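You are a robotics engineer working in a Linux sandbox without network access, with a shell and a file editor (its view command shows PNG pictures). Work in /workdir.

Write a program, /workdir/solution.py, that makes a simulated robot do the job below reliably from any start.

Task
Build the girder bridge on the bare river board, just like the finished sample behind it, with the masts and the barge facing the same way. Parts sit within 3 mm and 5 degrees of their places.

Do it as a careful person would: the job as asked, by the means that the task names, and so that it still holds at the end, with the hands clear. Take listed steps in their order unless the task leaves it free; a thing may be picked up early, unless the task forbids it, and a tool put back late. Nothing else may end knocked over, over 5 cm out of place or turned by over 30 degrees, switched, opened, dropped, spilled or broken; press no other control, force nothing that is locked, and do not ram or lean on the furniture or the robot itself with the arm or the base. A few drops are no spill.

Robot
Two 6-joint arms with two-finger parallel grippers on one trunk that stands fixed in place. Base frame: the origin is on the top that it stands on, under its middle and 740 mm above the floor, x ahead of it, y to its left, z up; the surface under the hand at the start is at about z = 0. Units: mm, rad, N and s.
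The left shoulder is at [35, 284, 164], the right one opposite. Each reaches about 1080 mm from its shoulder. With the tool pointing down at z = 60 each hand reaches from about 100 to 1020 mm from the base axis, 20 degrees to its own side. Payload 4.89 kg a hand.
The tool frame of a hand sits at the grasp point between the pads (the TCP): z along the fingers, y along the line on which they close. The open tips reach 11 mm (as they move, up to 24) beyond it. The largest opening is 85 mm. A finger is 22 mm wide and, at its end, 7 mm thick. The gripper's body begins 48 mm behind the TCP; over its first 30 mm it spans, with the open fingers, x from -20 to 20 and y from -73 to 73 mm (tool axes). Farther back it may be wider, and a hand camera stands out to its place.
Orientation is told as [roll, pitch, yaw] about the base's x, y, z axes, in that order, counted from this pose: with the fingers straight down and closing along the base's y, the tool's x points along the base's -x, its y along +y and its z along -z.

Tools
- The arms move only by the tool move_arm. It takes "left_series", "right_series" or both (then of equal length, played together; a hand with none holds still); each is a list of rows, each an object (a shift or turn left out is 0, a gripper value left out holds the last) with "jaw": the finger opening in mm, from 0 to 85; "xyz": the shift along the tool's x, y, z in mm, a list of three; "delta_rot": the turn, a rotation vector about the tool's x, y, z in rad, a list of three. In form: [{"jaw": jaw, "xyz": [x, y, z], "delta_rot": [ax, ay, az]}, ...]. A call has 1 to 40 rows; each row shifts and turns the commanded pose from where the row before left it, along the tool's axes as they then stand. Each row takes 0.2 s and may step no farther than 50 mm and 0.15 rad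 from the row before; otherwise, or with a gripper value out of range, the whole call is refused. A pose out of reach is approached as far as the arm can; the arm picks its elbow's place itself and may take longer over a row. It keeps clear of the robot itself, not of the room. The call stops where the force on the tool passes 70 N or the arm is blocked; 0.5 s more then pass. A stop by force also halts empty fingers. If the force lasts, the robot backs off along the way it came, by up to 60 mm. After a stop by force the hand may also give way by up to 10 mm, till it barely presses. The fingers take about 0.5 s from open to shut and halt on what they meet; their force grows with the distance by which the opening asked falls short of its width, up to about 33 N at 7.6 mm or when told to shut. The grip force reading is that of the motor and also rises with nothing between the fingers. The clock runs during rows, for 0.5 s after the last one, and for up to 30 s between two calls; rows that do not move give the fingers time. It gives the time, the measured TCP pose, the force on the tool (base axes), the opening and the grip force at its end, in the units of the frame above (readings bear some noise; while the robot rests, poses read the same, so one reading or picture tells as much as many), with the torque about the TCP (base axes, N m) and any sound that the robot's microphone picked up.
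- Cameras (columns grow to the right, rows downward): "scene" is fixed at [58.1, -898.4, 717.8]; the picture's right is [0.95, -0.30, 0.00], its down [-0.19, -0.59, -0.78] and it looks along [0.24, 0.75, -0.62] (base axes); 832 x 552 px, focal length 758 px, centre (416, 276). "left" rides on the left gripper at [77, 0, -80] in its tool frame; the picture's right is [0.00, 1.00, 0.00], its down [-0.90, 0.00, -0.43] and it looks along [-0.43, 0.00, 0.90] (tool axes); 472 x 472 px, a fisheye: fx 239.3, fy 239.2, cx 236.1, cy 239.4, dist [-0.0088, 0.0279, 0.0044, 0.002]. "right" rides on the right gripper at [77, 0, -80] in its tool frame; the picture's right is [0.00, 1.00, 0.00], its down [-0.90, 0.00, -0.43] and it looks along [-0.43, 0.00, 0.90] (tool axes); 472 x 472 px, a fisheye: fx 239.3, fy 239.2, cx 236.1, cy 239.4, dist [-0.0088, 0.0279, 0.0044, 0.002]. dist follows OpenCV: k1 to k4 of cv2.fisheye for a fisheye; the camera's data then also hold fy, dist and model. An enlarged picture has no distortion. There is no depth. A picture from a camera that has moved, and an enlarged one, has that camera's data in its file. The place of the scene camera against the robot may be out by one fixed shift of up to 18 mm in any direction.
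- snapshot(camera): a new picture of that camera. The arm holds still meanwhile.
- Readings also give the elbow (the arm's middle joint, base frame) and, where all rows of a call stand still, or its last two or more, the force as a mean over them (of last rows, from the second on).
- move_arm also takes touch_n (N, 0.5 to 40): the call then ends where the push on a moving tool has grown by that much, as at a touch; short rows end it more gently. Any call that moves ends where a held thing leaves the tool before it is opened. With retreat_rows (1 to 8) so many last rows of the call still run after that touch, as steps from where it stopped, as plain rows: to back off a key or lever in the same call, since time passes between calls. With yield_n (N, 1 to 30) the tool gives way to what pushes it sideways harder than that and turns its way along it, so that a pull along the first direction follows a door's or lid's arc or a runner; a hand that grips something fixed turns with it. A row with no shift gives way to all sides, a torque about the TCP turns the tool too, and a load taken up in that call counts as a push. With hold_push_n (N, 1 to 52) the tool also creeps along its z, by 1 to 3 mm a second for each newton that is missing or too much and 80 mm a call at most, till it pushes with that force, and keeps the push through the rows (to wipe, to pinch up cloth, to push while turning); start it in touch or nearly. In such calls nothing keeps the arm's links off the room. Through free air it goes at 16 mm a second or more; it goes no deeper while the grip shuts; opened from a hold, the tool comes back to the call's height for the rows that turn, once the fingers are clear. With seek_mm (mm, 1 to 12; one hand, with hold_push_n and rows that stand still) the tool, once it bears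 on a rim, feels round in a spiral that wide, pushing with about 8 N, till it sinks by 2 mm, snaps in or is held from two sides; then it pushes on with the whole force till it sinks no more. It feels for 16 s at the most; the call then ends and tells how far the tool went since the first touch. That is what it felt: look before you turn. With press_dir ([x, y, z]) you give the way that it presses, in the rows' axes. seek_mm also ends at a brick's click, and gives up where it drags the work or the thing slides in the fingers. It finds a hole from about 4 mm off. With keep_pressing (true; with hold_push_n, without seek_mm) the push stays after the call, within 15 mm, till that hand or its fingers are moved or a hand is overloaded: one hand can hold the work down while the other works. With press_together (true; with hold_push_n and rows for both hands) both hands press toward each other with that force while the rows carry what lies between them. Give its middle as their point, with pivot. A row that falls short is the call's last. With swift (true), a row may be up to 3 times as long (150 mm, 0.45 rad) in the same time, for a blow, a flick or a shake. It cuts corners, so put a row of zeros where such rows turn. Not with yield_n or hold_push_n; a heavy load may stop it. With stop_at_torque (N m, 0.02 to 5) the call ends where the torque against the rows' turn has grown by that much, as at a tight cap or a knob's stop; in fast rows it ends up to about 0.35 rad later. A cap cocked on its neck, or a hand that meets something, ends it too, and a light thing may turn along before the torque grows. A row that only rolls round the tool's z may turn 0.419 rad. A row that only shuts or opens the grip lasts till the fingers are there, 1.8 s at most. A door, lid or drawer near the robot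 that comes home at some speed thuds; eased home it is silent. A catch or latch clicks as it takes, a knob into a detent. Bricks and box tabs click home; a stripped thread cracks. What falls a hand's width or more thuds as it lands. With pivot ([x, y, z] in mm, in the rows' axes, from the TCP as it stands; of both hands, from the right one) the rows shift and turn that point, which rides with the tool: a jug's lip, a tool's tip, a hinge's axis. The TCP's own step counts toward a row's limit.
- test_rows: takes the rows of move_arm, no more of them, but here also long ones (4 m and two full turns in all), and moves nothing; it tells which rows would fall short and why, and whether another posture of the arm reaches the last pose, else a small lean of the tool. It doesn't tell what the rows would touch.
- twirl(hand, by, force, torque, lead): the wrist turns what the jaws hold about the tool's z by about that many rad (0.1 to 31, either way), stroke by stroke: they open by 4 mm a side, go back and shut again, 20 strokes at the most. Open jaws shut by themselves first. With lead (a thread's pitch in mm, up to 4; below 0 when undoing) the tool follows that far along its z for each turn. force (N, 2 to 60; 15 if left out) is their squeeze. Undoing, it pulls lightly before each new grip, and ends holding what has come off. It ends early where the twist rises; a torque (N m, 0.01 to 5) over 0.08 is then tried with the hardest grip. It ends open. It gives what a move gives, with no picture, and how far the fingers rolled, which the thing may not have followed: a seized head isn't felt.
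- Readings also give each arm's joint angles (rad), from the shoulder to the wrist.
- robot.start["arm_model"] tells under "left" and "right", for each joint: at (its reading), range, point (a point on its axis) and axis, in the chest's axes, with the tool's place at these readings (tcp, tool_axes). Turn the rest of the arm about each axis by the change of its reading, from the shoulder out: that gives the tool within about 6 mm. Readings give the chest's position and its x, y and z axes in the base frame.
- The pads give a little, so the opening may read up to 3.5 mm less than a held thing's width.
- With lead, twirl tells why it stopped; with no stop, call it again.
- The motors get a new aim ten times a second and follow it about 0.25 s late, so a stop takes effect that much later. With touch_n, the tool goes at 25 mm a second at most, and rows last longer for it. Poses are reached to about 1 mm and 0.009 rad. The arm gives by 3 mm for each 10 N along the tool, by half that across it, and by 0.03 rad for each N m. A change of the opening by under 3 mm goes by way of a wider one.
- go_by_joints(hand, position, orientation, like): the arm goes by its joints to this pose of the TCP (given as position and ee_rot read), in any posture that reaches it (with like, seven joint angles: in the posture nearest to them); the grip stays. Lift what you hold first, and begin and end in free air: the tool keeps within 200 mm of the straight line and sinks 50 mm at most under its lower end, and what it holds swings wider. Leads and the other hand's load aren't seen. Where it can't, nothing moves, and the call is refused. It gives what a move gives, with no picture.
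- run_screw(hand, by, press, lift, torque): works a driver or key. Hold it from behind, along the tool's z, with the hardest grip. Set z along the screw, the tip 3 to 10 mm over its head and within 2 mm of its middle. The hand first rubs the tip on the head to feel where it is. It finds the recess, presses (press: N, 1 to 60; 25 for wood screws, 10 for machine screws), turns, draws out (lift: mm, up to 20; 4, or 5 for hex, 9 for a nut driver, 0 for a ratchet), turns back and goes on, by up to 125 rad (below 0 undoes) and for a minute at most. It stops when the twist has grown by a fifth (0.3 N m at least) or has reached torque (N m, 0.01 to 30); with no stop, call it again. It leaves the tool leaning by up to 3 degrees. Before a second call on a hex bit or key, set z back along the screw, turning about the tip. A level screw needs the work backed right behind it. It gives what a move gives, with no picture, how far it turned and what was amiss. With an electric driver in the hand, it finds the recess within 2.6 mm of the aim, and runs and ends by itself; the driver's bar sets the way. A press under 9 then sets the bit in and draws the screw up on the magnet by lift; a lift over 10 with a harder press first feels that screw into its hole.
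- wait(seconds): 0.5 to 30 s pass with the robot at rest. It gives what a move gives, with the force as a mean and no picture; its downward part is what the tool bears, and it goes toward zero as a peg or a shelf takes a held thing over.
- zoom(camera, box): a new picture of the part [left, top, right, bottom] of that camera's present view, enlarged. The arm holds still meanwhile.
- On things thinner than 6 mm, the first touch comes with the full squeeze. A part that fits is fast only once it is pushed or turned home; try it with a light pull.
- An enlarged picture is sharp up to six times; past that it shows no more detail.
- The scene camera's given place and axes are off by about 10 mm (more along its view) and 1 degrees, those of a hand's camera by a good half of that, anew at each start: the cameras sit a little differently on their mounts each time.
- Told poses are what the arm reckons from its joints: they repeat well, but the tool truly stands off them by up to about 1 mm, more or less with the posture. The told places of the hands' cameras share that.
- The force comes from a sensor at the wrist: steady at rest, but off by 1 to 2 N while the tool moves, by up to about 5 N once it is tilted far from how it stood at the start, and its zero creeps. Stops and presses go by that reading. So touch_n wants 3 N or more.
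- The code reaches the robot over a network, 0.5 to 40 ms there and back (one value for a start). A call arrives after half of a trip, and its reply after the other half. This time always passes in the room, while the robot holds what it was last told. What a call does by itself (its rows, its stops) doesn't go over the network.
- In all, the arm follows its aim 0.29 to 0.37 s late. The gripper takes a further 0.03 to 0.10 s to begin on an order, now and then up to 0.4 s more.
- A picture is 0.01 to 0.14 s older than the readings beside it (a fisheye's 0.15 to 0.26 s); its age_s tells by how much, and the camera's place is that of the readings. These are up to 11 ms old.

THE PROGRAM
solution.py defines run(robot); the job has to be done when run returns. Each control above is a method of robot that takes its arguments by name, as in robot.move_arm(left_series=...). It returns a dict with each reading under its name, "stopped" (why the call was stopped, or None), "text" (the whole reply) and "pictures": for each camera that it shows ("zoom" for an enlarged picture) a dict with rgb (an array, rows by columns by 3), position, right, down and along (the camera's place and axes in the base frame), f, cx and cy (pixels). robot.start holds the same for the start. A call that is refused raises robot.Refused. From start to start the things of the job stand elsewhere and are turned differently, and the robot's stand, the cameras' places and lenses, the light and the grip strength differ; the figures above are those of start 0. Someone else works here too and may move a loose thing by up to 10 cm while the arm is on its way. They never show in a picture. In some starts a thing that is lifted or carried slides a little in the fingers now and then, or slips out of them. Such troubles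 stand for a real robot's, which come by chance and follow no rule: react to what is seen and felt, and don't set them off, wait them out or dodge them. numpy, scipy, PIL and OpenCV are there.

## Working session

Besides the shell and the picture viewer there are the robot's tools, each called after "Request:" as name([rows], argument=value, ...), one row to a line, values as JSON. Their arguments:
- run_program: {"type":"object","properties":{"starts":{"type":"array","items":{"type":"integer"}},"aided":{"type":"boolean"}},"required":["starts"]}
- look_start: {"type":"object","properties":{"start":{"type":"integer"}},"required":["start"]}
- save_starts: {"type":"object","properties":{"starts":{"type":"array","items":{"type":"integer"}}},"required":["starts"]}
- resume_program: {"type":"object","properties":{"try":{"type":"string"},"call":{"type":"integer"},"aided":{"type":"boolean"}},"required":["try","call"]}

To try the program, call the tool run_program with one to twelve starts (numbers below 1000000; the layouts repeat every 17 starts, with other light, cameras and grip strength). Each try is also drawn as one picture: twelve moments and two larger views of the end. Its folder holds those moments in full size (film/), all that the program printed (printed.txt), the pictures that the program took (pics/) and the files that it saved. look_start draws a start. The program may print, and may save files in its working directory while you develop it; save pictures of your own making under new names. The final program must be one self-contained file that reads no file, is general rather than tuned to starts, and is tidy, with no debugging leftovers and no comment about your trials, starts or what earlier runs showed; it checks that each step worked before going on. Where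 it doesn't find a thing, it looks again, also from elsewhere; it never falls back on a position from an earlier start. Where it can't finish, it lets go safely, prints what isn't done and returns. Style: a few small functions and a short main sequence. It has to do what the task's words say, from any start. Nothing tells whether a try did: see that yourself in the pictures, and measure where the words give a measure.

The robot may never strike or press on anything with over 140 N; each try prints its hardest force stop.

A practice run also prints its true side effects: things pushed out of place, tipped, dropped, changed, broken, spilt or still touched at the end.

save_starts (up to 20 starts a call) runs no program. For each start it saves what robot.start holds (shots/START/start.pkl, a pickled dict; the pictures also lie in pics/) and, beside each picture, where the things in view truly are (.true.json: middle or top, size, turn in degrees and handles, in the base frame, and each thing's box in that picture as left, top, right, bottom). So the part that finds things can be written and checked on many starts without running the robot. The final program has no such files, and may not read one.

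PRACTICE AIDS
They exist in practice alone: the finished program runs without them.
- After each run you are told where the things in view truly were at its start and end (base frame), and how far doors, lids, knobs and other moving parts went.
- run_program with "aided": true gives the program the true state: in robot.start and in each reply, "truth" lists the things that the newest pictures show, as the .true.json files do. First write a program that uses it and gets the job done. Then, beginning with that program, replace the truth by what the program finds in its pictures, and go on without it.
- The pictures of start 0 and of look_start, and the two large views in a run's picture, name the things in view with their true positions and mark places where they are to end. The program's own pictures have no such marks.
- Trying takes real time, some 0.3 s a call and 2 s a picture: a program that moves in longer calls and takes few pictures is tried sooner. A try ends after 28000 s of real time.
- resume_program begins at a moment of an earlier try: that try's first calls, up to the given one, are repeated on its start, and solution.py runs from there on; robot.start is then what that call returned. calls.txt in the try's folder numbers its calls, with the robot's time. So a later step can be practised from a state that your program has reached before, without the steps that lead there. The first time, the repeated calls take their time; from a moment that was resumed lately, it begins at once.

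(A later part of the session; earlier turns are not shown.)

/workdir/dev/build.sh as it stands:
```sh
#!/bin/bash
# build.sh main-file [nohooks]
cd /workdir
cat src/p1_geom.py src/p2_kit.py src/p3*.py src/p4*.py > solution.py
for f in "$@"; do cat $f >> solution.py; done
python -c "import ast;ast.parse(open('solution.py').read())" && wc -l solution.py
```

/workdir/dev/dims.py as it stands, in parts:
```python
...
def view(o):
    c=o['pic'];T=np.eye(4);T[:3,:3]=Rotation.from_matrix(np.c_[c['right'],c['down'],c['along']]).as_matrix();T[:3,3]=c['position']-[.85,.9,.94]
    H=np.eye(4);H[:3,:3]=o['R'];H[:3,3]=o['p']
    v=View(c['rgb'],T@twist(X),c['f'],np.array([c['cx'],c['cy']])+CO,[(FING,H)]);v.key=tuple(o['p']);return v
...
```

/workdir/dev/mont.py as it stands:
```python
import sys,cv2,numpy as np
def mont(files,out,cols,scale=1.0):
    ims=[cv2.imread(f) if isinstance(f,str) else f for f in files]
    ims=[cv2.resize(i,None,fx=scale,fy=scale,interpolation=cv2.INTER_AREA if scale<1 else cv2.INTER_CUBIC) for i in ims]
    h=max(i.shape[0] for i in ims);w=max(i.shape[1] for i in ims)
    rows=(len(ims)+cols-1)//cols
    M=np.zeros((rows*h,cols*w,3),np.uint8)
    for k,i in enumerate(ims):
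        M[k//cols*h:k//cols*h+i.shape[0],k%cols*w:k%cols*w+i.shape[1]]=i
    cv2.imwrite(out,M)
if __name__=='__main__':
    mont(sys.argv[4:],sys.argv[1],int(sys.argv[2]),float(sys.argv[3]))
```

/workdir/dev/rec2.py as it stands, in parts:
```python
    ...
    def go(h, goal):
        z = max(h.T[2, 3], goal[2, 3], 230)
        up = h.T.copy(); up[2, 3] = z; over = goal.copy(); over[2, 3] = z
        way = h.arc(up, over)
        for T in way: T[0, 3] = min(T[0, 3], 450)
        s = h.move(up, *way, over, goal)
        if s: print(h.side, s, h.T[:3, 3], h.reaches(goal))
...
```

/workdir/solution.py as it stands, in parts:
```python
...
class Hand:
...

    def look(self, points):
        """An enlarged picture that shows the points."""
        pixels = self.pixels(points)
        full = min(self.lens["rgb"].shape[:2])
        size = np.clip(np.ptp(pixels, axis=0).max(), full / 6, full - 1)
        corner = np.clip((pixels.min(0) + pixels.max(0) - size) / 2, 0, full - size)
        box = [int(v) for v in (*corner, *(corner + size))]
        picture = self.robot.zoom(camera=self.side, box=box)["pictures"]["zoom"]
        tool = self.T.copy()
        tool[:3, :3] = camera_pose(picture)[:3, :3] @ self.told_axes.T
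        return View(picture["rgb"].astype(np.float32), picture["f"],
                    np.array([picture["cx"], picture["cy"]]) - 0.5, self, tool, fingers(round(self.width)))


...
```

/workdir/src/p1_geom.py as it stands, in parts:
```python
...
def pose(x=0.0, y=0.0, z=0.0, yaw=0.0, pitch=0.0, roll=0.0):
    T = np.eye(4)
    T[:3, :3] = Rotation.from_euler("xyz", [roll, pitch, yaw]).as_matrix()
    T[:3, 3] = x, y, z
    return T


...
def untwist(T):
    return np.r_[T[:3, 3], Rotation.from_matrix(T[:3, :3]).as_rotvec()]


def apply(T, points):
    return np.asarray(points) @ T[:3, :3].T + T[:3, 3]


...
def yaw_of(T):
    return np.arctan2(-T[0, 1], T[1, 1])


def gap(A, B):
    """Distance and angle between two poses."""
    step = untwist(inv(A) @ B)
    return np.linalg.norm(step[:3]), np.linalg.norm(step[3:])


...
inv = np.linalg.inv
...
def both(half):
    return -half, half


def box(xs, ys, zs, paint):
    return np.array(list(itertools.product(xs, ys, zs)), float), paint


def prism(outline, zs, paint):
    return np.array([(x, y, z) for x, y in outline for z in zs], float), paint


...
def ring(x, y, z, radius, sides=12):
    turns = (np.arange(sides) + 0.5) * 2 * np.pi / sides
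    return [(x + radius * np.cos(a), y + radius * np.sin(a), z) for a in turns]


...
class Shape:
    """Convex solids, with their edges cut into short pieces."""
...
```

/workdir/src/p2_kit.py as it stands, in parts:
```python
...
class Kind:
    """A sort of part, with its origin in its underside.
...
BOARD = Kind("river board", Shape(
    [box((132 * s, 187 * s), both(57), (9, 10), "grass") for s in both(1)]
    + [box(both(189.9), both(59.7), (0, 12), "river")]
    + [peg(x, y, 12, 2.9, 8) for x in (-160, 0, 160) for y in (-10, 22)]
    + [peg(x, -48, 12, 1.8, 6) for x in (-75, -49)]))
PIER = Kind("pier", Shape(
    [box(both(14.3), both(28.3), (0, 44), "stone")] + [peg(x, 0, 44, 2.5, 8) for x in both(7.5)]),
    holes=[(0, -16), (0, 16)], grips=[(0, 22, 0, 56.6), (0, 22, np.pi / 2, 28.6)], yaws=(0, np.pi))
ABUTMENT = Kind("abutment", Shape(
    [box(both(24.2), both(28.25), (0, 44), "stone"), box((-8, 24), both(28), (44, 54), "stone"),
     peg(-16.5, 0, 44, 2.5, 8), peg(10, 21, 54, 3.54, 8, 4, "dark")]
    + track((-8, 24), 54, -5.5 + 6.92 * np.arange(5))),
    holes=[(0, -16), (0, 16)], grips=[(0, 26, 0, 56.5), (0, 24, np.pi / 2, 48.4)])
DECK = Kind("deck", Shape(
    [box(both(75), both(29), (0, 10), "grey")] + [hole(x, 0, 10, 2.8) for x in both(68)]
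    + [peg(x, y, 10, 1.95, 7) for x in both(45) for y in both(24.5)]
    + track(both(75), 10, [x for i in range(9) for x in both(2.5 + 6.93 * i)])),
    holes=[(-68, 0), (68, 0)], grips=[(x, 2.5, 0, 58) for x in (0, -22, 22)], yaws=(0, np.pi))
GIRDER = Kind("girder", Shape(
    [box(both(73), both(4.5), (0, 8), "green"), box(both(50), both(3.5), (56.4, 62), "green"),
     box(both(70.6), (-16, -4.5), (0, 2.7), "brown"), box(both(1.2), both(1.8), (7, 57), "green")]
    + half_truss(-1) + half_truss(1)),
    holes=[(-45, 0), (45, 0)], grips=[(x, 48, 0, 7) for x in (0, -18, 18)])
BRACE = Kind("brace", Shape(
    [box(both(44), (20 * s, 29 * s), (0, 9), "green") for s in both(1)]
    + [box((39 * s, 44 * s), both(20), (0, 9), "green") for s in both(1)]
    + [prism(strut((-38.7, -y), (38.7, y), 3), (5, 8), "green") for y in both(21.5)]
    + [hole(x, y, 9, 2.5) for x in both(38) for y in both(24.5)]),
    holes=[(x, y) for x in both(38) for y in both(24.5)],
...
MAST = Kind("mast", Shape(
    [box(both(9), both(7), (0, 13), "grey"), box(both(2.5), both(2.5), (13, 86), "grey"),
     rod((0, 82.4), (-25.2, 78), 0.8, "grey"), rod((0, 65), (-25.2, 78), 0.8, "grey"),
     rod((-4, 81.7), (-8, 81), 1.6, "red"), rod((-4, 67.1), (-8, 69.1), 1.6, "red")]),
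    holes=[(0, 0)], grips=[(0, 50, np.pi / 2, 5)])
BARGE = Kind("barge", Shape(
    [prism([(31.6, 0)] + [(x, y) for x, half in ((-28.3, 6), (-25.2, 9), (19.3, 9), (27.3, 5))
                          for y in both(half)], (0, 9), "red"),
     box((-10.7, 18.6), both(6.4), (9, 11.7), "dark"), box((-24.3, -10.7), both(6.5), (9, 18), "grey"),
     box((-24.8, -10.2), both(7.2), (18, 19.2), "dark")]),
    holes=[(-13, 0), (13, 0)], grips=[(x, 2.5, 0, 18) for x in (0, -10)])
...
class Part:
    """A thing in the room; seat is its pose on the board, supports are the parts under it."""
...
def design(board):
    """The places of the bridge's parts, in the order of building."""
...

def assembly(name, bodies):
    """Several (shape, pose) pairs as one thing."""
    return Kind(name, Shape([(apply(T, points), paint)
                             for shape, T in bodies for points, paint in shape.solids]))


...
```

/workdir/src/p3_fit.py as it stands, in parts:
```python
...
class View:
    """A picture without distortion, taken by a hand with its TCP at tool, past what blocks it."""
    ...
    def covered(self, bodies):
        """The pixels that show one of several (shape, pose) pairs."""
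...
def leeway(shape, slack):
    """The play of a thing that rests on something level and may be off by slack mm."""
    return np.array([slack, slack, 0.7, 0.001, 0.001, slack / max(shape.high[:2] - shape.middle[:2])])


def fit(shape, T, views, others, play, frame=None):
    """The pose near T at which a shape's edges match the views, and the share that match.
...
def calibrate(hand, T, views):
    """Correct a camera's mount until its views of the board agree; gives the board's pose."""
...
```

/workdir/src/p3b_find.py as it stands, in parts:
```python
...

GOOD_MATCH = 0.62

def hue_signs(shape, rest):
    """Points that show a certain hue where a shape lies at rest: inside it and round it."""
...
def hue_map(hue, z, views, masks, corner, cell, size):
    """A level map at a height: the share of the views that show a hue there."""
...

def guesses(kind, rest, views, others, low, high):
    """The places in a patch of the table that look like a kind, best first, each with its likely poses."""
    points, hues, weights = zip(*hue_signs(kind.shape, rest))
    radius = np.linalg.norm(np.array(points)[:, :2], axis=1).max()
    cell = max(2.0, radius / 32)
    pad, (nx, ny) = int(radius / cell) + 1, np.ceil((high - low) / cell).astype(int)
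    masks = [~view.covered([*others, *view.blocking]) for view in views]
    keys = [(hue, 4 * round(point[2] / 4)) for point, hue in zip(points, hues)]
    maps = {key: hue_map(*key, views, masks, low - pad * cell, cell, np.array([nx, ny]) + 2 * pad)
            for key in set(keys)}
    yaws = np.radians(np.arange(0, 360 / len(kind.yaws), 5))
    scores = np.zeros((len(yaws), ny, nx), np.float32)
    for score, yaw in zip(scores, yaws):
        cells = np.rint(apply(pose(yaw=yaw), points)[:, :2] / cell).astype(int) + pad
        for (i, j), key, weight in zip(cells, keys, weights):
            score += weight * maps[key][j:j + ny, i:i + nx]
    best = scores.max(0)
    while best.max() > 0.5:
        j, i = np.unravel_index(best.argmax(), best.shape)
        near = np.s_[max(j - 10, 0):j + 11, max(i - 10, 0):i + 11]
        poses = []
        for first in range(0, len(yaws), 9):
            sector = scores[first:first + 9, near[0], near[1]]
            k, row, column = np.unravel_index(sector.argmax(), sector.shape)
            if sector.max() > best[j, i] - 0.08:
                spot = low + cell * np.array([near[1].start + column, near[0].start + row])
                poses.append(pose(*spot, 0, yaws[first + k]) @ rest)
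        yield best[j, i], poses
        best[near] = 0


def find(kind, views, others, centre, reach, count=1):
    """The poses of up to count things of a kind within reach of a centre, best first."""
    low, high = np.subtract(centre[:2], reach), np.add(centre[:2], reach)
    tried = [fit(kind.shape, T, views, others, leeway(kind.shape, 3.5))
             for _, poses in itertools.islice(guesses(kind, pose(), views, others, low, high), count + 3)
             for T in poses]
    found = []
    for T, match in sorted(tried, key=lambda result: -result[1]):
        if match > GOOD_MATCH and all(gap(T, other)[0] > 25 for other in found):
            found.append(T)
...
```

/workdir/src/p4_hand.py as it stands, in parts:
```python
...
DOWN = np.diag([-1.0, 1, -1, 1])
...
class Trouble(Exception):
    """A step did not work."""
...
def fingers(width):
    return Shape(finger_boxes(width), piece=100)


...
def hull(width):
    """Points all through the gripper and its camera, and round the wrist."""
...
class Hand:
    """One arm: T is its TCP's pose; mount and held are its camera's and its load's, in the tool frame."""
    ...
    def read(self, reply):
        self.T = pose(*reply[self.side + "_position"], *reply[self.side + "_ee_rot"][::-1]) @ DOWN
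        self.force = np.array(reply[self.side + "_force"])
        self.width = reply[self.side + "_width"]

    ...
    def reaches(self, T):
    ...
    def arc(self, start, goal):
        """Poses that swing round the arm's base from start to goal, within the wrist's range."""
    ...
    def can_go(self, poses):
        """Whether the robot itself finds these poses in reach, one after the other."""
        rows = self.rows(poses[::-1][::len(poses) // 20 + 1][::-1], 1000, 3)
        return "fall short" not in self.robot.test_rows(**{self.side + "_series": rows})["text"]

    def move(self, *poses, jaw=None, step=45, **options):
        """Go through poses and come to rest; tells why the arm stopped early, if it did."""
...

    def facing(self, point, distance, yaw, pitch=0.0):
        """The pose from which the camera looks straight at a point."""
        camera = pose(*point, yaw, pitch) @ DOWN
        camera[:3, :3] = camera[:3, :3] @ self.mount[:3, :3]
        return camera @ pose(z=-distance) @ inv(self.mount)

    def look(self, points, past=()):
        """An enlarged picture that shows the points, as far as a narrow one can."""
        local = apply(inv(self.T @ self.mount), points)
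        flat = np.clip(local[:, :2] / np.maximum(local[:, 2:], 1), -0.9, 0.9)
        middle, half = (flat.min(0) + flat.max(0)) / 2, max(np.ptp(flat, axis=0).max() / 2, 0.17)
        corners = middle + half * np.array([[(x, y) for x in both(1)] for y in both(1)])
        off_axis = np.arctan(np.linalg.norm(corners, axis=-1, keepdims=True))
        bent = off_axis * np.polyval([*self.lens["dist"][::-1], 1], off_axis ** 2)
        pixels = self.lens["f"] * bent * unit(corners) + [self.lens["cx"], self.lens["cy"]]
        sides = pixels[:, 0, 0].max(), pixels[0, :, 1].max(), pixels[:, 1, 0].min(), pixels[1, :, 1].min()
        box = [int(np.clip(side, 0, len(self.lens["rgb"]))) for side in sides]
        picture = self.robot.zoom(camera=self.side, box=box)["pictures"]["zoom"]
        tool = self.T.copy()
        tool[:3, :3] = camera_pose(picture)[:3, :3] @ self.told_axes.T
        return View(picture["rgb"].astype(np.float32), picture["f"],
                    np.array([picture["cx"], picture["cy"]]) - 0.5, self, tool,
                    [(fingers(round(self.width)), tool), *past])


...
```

View /tmp/lay.png

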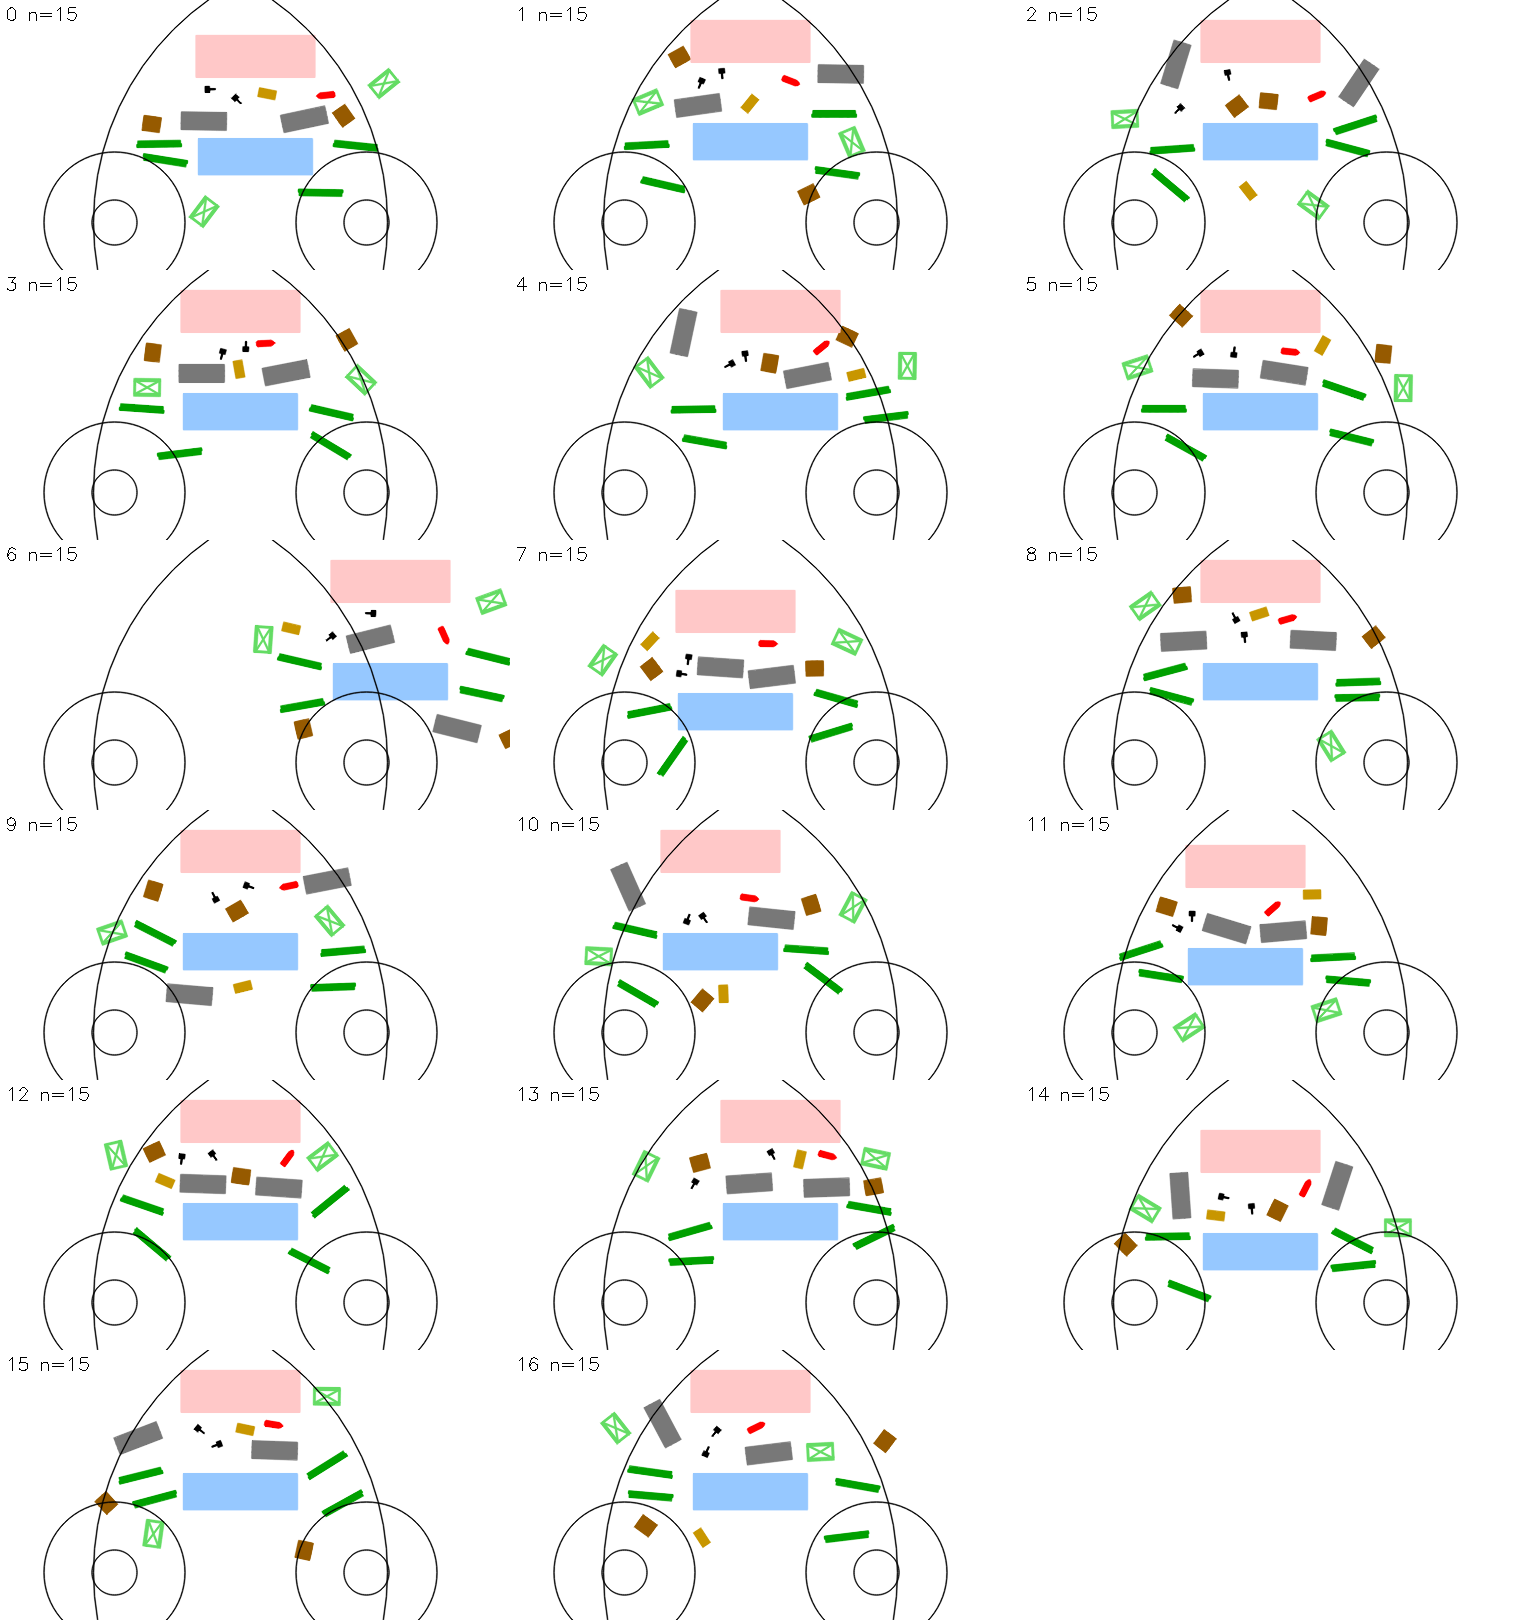

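View /tmp/m.png

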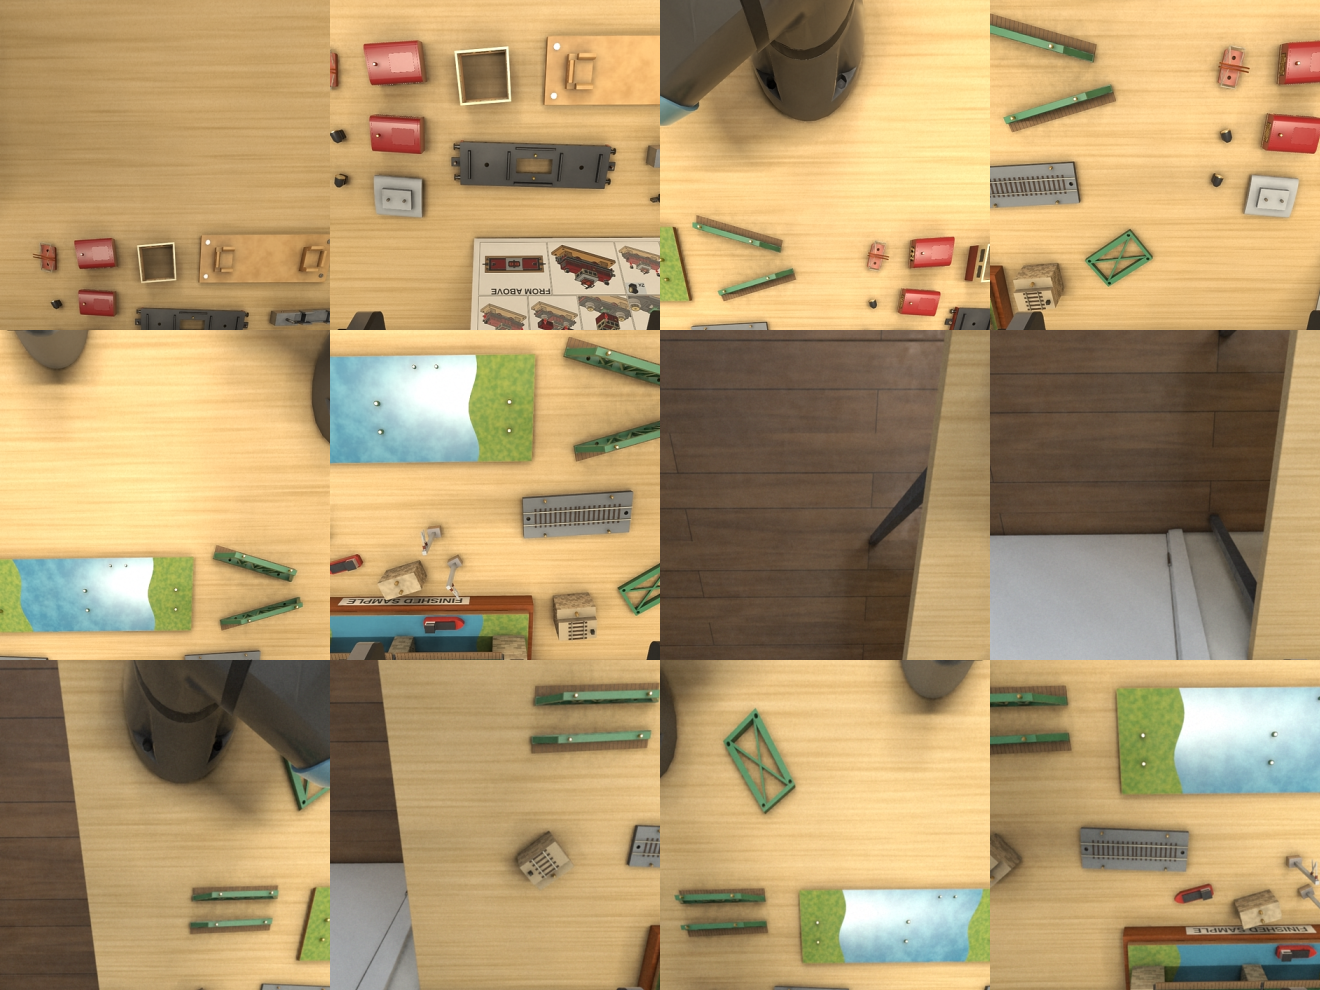

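```bash
cd /workdir && python - <<'E'
import re
p='src/p3b_find.py';s=open(p).read()
i=s.index('def guesses')
s=s[:i]+'''def guesses(kind, rest, views, others, low, high):
    """The places in a patch of the table that look like a kind, best first, each as its likely poses."""
    points, hues, weights = zip(*hue_signs(kind.shape, rest))
    radius = np.linalg.norm(np.array(points)[:, :2], axis=1).max()
    cell = max(2.0, radius / 32)
    pad, (nx, ny) = int(radius / cell) + 1, np.ceil((high - low) / cell).astype(int)
    masks = [~view.covered([*others, *view.blocking]) for view in views]
    keys = [(hue, 4 * round(point[2] / 4)) for point, hue in zip(points, hues)]
    maps = {key: hue_map(*key, views, masks, low - pad * cell, cell, np.array([nx, ny]) + 2 * pad)
            for key in set(keys)}
    yaws = np.radians(np.arange(0, 360 / len(kind.yaws), 5))
    scores = np.zeros((len(yaws), ny, nx), np.float32)
    for score, yaw in zip(scores, yaws):
        cells = np.rint(apply(pose(yaw=yaw), points)[:, :2] / cell).astype(int) + pad
        for (i, j), key, weight in zip(cells, keys, weights):
            score += weight * maps[key][j:j + ny, i:i + nx]
    best = scores.max(0)
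    while best.max() > 0.5:
        j, i = np.unravel_index(best.argmax(), best.shape)
        near = np.s_[max(j - 15, 0):j + 16, max(i - 15, 0):i + 16]
        poses = []
        for first in range(0, len(yaws), 6):
            sector = scores[first:first + 6, near[0], near[1]]
            k, row, column = np.unravel_index(sector.argmax(), sector.shape)
            if sector.max() > best[j, i] - 0.08:
                spot = low + cell * np.array([near[1].start + column, near[0].start + row])
                poses.append(pose(*spot, 0, yaws[first + k]) @ rest)
        yield poses
        best[near] = 0


def find(kind, views, others, centre, reach):
    """The pose of the thing within reach of a centre that is most like a kind, or None."""
    low, high = np.subtract(centre[:2], reach), np.add(centre[:2], reach)
    tried = [(None, GOOD_MATCH)]
    for poses in itertools.islice(guesses(kind, pose(), views, others, low, high), 5):
        tried += [fit(kind.shape, T, views, others, leeway(kind.shape, 4)) for T in poses]
        if max(match for _, match in tried) > SURE_MATCH:
            break
    return max(tried, key=lambda result: result[1])[0]
'''
s=s.replace('GOOD_MATCH = 0.62','GOOD_MATCH, SURE_MATCH = 0.62, 0.8')
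open(p,'w').write(s)

p='src/p2_kit.py';s=open(p).read()
i=s.index('def assembly')
s=s[:i]+'''def finished_sample():
    """The bridge on its plinth, without the parts that may face either way."""
    parts = [place for place in design(Part(BOARD, seat=pose())) if place.kind not in (BARGE, MAST)]
    solids = [(apply(ON_PLINTH @ part.seat, points), paint)
              for part in [*parts[::-1], Part(BOARD, seat=pose())] for points, paint in part.kind.shape.solids]
    return Kind("finished sample", Shape(solids + [box(both(198), both(69), (0, 30), "red")]))


ON_PLINTH = pose(z=30)
SAMPLE = finished_sample()
'''
open(p,'w').write(s)

p='src/p4_hand.py';s=open(p).read()
s=s.replace('''    def look(self, points, past=()):''','''    def look(self, points):''')
s=s.replace('''        return View(picture["rgb"].astype(np.float32), picture["f"],
                    np.array([picture["cx"], picture["cy"]]) - 0.5, self, tool,
                    [(fingers(round(self.width)), tool), *past])''','''        load = [(self.load.kind.shape, tool @ self.held)] if self.load else []
        return View(picture["rgb"].astype(np.float32), picture["f"],
                    np.array([picture["cx"], picture["cy"]]) - 0.5, self, tool,
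                    [(fingers(round(self.width)), tool), *load])''')
s=s.replace('''    def facing(self''','''    def go(self, *poses, **options):
        stopped = self.move(*poses, **options)
        if stopped:
            raise Trouble(f"the {self.side} arm stopped: {stopped}")

    def settle(self, T):
        """Come as near to a pose as the arm's steps allow."""
        for _ in range(4):
            self.go(T)
            if np.abs(self.T - T)[:2, 3].max() < 0.55 and gap(self.T, T)[1] < 0.007:
                return
        if gap(self.T, T)[0] > 3:
            raise Trouble(f"the {self.side} arm falls short")

    def set_jaw(self, width):
        self.read(self.robot.move_arm(**{self.side + "_series": [{"jaw": float(width)}] * 3}))

    def outline(self):
        """Points all over the gripper and what it holds, in the tool frame."""
        load = [apply(self.held, self.load.kind.shape.mids)] if self.load else []
        return np.vstack([hull(round(self.width)), *load])

    def facing(self''')
open(p,'w').write(s)
E
cat > src/p5_bench.py <<'E'


# ---------------------------------------------------------------- the bench

FOOT = Shape([prism(np.array(ring(0, 0, 0, 85))[:, :2], (0, 230), "robot")], piece=100)
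TRUNK = Shape([prism(np.array(ring(0, 0, 0, 60))[:, :2], (0, 130), "robot")], piece=100)
CRUISE = 100


class Relief:
    """How high things stand over the table, each made wider by a margin."""

    def __init__(self, bodies, margin):
        heights = np.zeros((1500, 1000), np.float32)
        solids = [apply(T, points) for shape, T in bodies for points, _ in shape.solids]
        for points in sorted(solids, key=lambda points: points[:, 2].max()):
            cv2.fillConvexPoly(heights, cv2.convexHull(self.cells(points)), points[:, 2].max())
        self.heights = cv2.dilate(heights, cv2.getStructuringElement(cv2.MORPH_ELLIPSE, (margin | 1,) * 2))

    @staticmethod
    def cells(points):
        return np.rint(points[:, :2] / 2 + (400, 750)).astype(np.int32).clip(0, (999, 1499))

    def rise(self, points):
        """How far points have to go up to be clear."""
        return (self.heights[tuple(self.cells(points).T[::-1])] - points[:, 2]).max()


class Bench:
    """The table: what is known to stand on it, and the ways of the hands over it."""

    def __init__(self, robot):
        self.hands = [Hand(robot, side) for side in ("left", "right")]
        self.board, self.sample = Part(BOARD, seat=pose()), Part(SAMPLE)
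        self.places, self.loose = design(self.board), []
        self.back = 580
        self.active = None

    def bodies(self, *skip):
        parts = [self.board, self.sample, *self.places, *self.loose]
        return ([(part.kind.shape, part.T) for part in parts if part.T is not None and part not in skip]
                + [(FOOT, pose(*hand.base[:2])) for hand in self.hands] + [(TRUNK, pose())])

    def above(self, hand, poses):
        """The lowest height at which a hand can pass through poses, well clear of everything."""
        relief, outline = Relief(self.bodies(), 24), hand.outline()
        clouds = [apply(T, outline) for T in poses]
        return max(T[2, 3] + max(relief.rise(cloud) + 15, CRUISE - cloud[:, 2].min())
                   for T, cloud in zip(poses, clouds))

    def route(self, hand, goal):
        """Poses that lead up, across and down to a goal."""
        way, outline = hand.arc(hand.T, goal), hand.outline()
        for T in way[1:]:
            T[0, 3] -= max(0, apply(T, outline)[:, 0].max() - self.back)
        level = max(self.above(hand, way), hand.T[2, 3], goal[2, 3])
        return [pose(z=level - T[2, 3]) @ T for T in way] + [goal]

    def park(self, hand):
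        goal = pose(*hand.base[:2], 400, 2.4 * hand.outward) @ pose(400, 0, 0, 0.35 * hand.outward) @ DOWN
        if gap(hand.T, goal)[0] > 20:
            hand.go(*self.route(hand, goal))

    def use(self, hand):
        """Give one hand the table to itself."""
        for other in self.hands:
            if other is not hand:
                self.park(other)
        self.active = hand

    def travel(self, hand, goal, jaw=None):
        """Bring a hand to a pose; tells whether it could."""
        if not hand.reaches(goal) or apply(goal, hand.outline())[:, 0].max() > self.back:
            return False
        self.use(hand)
        route = self.route(hand, goal)
        if not hand.can_go(route):
            return False
        hand.go(*route, jaw=jaw)
        return True

    def views(self, hand, vantages, points, count):
        """Views of points from so many of the vantages, each raised till it is clear."""
        views = []
        for T in vantages:
            if len(views) < count and self.travel(hand, pose(z=max(self.above(hand, [T]) - T[2, 3], 0)) @ T):
                views.append(hand.look(points))
        return views


# ---------------------------------------------------------------- getting to know the table

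def around(point, half, height=0):
    return point + box(both(half), both(half), (0, height), "")[0]


def corners(part, margin=8):
    shape = part.kind.shape
    return apply(part.T, box(*np.transpose([shape.low - margin, shape.high + margin]), "")[0])


def sweep(bench, x):
    """Views of the whole table from high above a line."""
    views = []
    for hand in sorted(bench.hands, key=lambda hand: hand is not bench.active):
        for y in hand.outward * np.arange(75, 900, 150):
            if bench.travel(hand, pose(x, y, 400) @ DOWN):
                views += [hand.look(around((x + ahead, y, 0), 195)) for ahead in (-160, 80)]
    return views


def tune_camera(bench, hand):
    """Calibrate a hand's camera on the board, and tell the board's two ends apart."""
    board, views = bench.board, []
    for along, distance, yaw, pitch in ((-110, 220, 0, 0), (110, 220, 0, 0), (90, 260, 1.3, 0), (-90, 260, 1.3, 0),
                                        (0, 330, 0, 0.4), (-90, 260, -1.3, 0), (90, 260, -1.3, 0),
                                        (110, 320, -0.6, -0.25), (-110, 320, -0.6, -0.25),
                                        (-110, 320, 0.6, -0.25), (110, 320, 0.6, -0.25)):
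        aim = apply(board.T, (along, 0, 0))
        views += bench.views(hand, [hand.facing(aim, distance, yaw, pitch)], around(aim, 120), 1)
    if len(views) < 3:
        raise Trouble(f"the {hand.side} camera does not get to see the board")
    for _ in range(2):
        board.T = calibrate(hand, board.T, views)
        board.T = max((fit(BOARD.shape, board.T @ pose(yaw=yaw), views, [], leeway(BOARD.shape, 1))
                       for yaw in (0, np.pi)), key=lambda result: result[1])[0]


def read_sample(bench, views):
    """Find the sample, and turn the places of the masts and the barge as it shows them."""
    board, sample = bench.board.T[:3, 3], bench.sample
    for y in (-120, 0, 120):
        aim = board + (330, y, 60)
        hand = min(bench.hands, key=lambda hand: np.linalg.norm(aim - hand.base) - 200 * (hand is bench.active))
        views = views + bench.views(hand, [hand.facing(aim, 420, 0, -0.2)], around(aim, 160, 60), 1)
    sample.T = find(SAMPLE, views[-3:], bench.bodies(), board + (330, 0, 0), 150)
    if sample.T is None:
        raise Trouble("the finished sample is not found")
    bench.back = corners(sample, 0)[:, 0].max() - 5
    for place in bench.places:
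        if place.kind in (BARGE, MAST):
            shown = Part(place.kind, sample.T @ ON_PLINTH @ place.seat)
            aim = apply(shown.T, place.kind.shape.middle)
            hand = min(bench.hands, key=lambda hand: np.linalg.norm(aim - hand.base) - 200 * (hand is bench.active))
            views = bench.views(hand, [hand.facing(aim, 280, yaw, -0.3) for yaw in (-0.4, 0.4, 0)], corners(shown, 30), 2)
            yaws = np.arange(0, 2 * np.pi, np.pi if place.kind is BARGE else np.pi / 2)
            matches = [fit(place.kind.shape, shown.T @ pose(yaw=yaw), views, bench.bodies(),
                           leeway(place.kind.shape, 1))[1] for yaw in yaws]
            note("sample", place.kind.name, np.array(matches))
            place.seat = place.seat @ pose(yaw=yaws[np.argmax(matches - 0.1 * (yaws > 0))])


def find_parts(bench, views):
    """Look for the loose parts that the bridge still lacks, large ones first."""
    for kind in (DECK, ABUTMENT, GIRDER, BRACE, PIER, BARGE, MAST):
        lacking = sum(place.kind is kind and place.T is None for place in bench.places)
        for _ in range(lacking - sum(part.kind is kind for part in bench.loose)):
            T = find(kind, views, bench.bodies(), bench.board.T[:3, 3] + (50, 0, 0), (350, 530))
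            if T is not None:
                bench.loose.append(Part(kind, T))


def survey(bench):
    views = sweep(bench, 400)
    bench.board.T = find(BOARD, views, bench.bodies(), (400, 0), (300, 900))
    if bench.board.T is None:
        raise Trouble("the river board is not found")
    for hand in bench.hands[::-1]:
        tune_camera(bench, hand)
    read_sample(bench, [])
    find_parts(bench, views)
E
cat > dev/hooks.py <<'E'


# ---- dev hooks
import pickle as _pk, time as _tm, sys as _sys
np.set_printoptions(suppress=True, precision=2, linewidth=200)
_LOG = []
_look = Hand.look
def _logged_look(self, points):
    v = _look(self, points)
    who = [_sys._getframe(i).f_code.co_name for i in (1, 2)]
    _LOG.append(dict(side=self.side, f=v.f, centre=v.centre, tool=v.tool, width=self.width, mount=self.mount.copy(), who=who[1] if who[0] == 'views' else who[0],
                     past=[(self.load.kind.name, v.blocking[1][1])] if self.load else []))
    _pk.dump(_LOG, open('views.pkl', 'wb'))
    return v
Hand.look = _logged_look
_T0 = _tm.time()
def note(*a):
    print(f'[{len(_LOG)} {_tm.time() - _T0:.0f}s]', *[round(float(x), 2) if isinstance(x, (float, np.floating)) else x for x in a])
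def show(T):
    return f"({T[0,3]:.1f},{T[1,3]:.1f},{T[2,3]:.1f},{np.degrees(yaw_of(T)):.1f})"
def dd(T):
    return untwist(T) * [1, 1, 1, 57.3, 57.3, 57.3]
E
cat > dev/rec3.py <<'E'

def run(robot):
    bench = Bench(robot)
    m = [h.mount for h in bench.hands]
    try:
        survey(bench)
    finally:
        _pk.dump({h.side: h.mount for h in bench.hands}, open('mounts.pkl', 'wb'))
    for h, a in zip(bench.hands, m): note(h.side, dd(inv(a) @ h.mount))
    note('board', show(bench.board.T), 'sample', show(bench.sample.T), len(bench.loose))
    note(' '.join(p.kind.name + show(p.T) for p in bench.loose))
E
sed -i 's#src/p4\*.py#src/p4*.py src/p5*.py#' dev/build.sh
sed -i "s/^KINDS=/def note(*a): print(*a)\nKINDS=/" dev/env.py
dev/build.sh dev/rec3.py dev/hooks.py
```

```text
898 solution.py
```

Request:
run_program(starts=[0])

```text
start 0: the program crashed; ended at 63 s after 52 calls; force stops 0; side effects: none; picture: runs/010_start0/film.png
truly, at the start (base frame, mm): stone pier middle [489.0, -89.0, 26.0], turned 169.0 degrees; red barge middle [484.0, -284.0, 10.0], turned 96.0 degrees; stone abutment middle [416.0, -344.0, 31.0], turned 125.0 degrees; track deck middle [404.0, -213.0, 9.0], turned -78.0 degrees; green top brace middle [523.0, -478.0, 5.0], turned 129.0 degrees; catenary mast middle [469.0, 11.0, 43.0], turned -46.0 degrees; green side girder middle [159.0, -267.0, 35.0], turned -91.0 degrees; green side girder middle [316.0, -384.0, 35.0], turned 84.0 degrees; stone abutment middle [388.0, 296.0, 31.0], turned -8.0 degrees; track deck middle [398.0, 122.0, 9.0], turned -91.0 degrees; green top brace middle [96.0, 121.0, 5.0], turned -37.0 degrees; catenary mast middle [504.0, 101.0, 43.0], turned 1.0 degrees; green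 side girder middle [267.0, 251.0, 35.0], turned -99.0 degrees; green side girder middle [322.0, 271.0, 35.0], turned 91.0 degrees; river board middle [279.0, -50.0, 10.0], turned -90.0 degrees; black headlamp middle [406.0, 477.0, 10.0], turned 160.0 degrees
truly, at the end (base frame, mm): stone pier middle [489.0, -89.0, 26.0], turned 169.0 degrees; red barge middle [484.0, -284.0, 10.0], turned 96.0 degrees; stone abutment middle [416.0, -344.0, 31.0], turned 125.0 degrees; track deck middle [404.0, -213.0, 9.0], turned -78.0 degrees; green top brace middle [523.0, -478.0, 5.0], turned 129.0 degrees; catenary mast middle [469.0, 11.0, 43.0], turned -46.0 degrees; green side girder middle [159.0, -267.0, 35.0], turned -91.0 degrees; green side girder middle [316.0, -384.0, 35.0], turned 84.0 degrees; stone abutment middle [388.0, 296.0, 31.0], turned -8.0 degrees; track deck middle [398.0, 122.0, 9.0], turned -91.0 degrees; green top brace middle [96.0, 121.0, 5.0], turned -37.0 degrees; catenary mast middle [504.0, 101.0, 43.0], turned 1.0 degrees; green side girder middle [267.0, 251.0, 35.0], turned -99.0 degrees; green side girder middle [322.0, 271.0, 35.0], turned 91.0 degrees
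Traceback (most recent call last):
  File "solution.py", line 871, in run
    survey(bench)
    ~~~~~~^^^^^^^
  File "solution.py", line 861, in survey
    raise Trouble("the river board is not found")
<run_path>.Trouble: the river board is not found
```

```bash
cd /workdir && python - <<'E'
p='src/p5_bench.py';s=open(p).read()
s=s.replace('''    bench.board.T = find(BOARD, views, bench.bodies(), (400, 0), (300, 900))
''','''    bench.board.T = next(guesses(BOARD, pose(), views, bench.bodies(), (400, 0), (300, 900)), [None])[0]
''')
open(p,'w').write(s)
p='src/p3b_find.py';s=open(p).read()
s=s.replace('''def guesses(kind, rest, views, others, low, high):
    """The places in a patch of the table that look like a kind, best first, each as its likely poses."""
''','''def guesses(kind, rest, views, others, centre, reach):
    """The places within reach of a centre that look like a kind, best first, each as its likely poses."""
    low, high = np.subtract(centre[:2], reach), np.add(centre[:2], reach)
''')
s=s.replace('''                poses.append(pose(*spot, 0, yaws[first + k]) @ rest)
        yield poses
''','''                poses.append((sector.max(), pose(*spot, 0, yaws[first + k]) @ rest))
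        yield [T for _, T in sorted(poses, key=lambda scored: -scored[0])]
''')
s=s.replace('''    low, high = np.subtract(centre[:2], reach), np.add(centre[:2], reach)
    tried = [(None, GOOD_MATCH)]
    for poses in itertools.islice(guesses(kind, pose(), views, others, low, high), 5):''','''    tried = [(None, GOOD_MATCH)]
    for poses in itertools.islice(guesses(kind, pose(), views, others, centre, reach), 5):''')
open(p,'w').write(s)
E
dev/build.sh dev/rec3.py dev/hooks.py; cat runs/010_start0/calls.txt | head -20
```

```text
898 solution.py
1 8.7 s move_arm
2 12.2 s move_arm
3 12.2 s test_rows
4 15.7 s move_arm
5 15.7 s zoom
6 15.7 s zoom
7 15.7 s test_rows
8 18.2 s move_arm
9 18.2 s zoom
10 18.2 s zoom
11 18.3 s test_rows
12 20.7 s move_arm
13 20.7 s zoom
14 20.7 s zoom
15 20.8 s test_rows
16 23.2 s move_arm
17 23.3 s zoom
18 23.3 s zoom
19 23.3 s test_rows
20 25.8 s move_arm
```

Request:
run_program(starts=[0])

```text
start 0: the program ran to its end; ended at 237 s after 149 calls; force stops 0; side effects: none; picture: runs/011_start0/film.png
truly, at the start (base frame, mm): stone pier middle [489.0, -89.0, 26.0], turned 169.0 degrees; red barge middle [484.0, -284.0, 10.0], turned 96.0 degrees; stone abutment middle [416.0, -344.0, 31.0], turned 125.0 degrees; track deck middle [404.0, -213.0, 9.0], turned -78.0 degrees; green top brace middle [523.0, -478.0, 5.0], turned 129.0 degrees; catenary mast middle [469.0, 11.0, 43.0], turned -46.0 degrees; green side girder middle [159.0, -267.0, 35.0], turned -91.0 degrees; green side girder middle [316.0, -384.0, 35.0], turned 84.0 degrees; stone abutment middle [388.0, 296.0, 31.0], turned -8.0 degrees; track deck middle [398.0, 122.0, 9.0], turned -91.0 degrees; green top brace middle [96.0, 121.0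, 5.0], turned -37.0 degrees; catenary mast middle [504.0, 101.0, 43.0], turned 1.0 degrees; green side girder middle [267.0, 251.0, 35.0], turned -99.0 degrees; green side girder middle [322.0, 271.0, 35.0], turned 91.0 degrees; river board middle [279.0, -50.0, 10.0], turned -90.0 degrees; black headlamp middle [406.0, 477.0, 10.0], turned 160.0 degrees
truly, at the end (base frame, mm): stone pier middle [489.0, -89.0, 26.0], turned 169.0 degrees; red barge middle [484.0, -284.0, 10.0], turned 96.0 degrees; stone abutment middle [416.0, -344.0, 31.0], turned 125.0 degrees; track deck middle [404.0, -213.0, 9.0], turned -78.0 degrees; green top brace middle [523.0, -478.0, 5.0], turned 129.0 degrees; catenary mast middle [469.0, 11.0, 43.0], turned -46.0 degrees; green side girder middle [159.0, -267.0, 35.0], turned -91.0 degrees; green side girder middle [316.0, -384.0, 35.0], turned 84.0 degrees; stone abutment middle [388.0, 296.0, 31.0], turned -8.0 degrees; track deck middle [398.0, 122.0, 9.0], turned -91.0 degrees; green top brace middle [96.0, 121.0, 5.0], turned -37.0 degrees; catenary mast middle [504.0, 101.0, 43.0], turned 1.0 degrees; green side girder middle [267.0, 251.0, 35.0], turned -99.0 degrees; green side girder middle [322.0, 271.0, 35.0], turned 91.0 degrees; river board middle [279.0, -50.0, 10.0], turned -90.0 degrees
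[50 268s] sample barge [0.88 0.49]
[52 276s] sample mast [0.85 0.55 0.77 0.58]
[54 284s] sample mast [0.93 0.59 0.72 0.61]
[54 344s] left [ 0.73  4.48 13.04 -0.22 -0.58 -0.48]
[54 344s] right [ 2.97 -0.54  4.25 -0.66 -0.14 -0.38]
[54 344s] board (278.7,-50.0,-0.4,-89.9) sample (614.1,-50.4,0.3,-90.1) 14
[54 344s] deck(397.3,121.7,0.6,89.3) deck(403.7,-212.9,-0.3,102.3) abutment(387.1,295.4,0.7,-8.2) abutment(415.4,-344.5,0.1,125.2) girder(271.7,249.7,0.7,-99.3) girder(316.3,270.4,0.6,91.5) girder(310.0,-384.1,-0.7,84.1) girder(164.1,-266.9,-0.1,-91.2) brace(522.1,-478.8,0.6,129.2) brace(522.1,-478.8,0.6,129.2) pier(488.9,-89.6,-0.4,169.0) barge(424.6,-357.2,0.0,35.2) mast(475.7,16.9,-0.4,-44.7) mast(504.0,109.5,-0.1,0.7)
```

```bash
cd /workdir && cat > /tmp/t8.py <<'E'
exec(open('/workdir/dev/env.py').read())
V,hs=load(sys.argv[1])
print([(i,v.side if hasattr(v,'side') else v.hand.side[0],v.who) for i,v in enumerate(V)])
cv2.imwrite('/tmp/m.png',np.vstack([np.hstack([cv2.resize(cv2.imread(v.file),(236,236),interpolation=cv2.INTER_AREA) if v else np.zeros((236,236,3),np.uint8) for v in (V+[None]*8)[i:i+8]]) for i in range(0,len(V),8)]))
E
python /tmp/t8.py 011_start0 | cut -c1-300
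```

```text
[(0, 'l', 'sweep'), (1, 'l', 'sweep'), (2, 'l', 'sweep'), (3, 'l', 'sweep'), (4, 'l', 'sweep'), (5, 'l', 'sweep'), (6, 'l', 'sweep'), (7, 'l', 'sweep'), (8, 'l', 'sweep'), (9, 'l', 'sweep'), (10, 'l', 'sweep'), (11, 'l', 'sweep'), (12, 'r', 'sweep'), (13, 'r', 'sweep'), (14, 'r', 'sweep'), (15, 'r',
```

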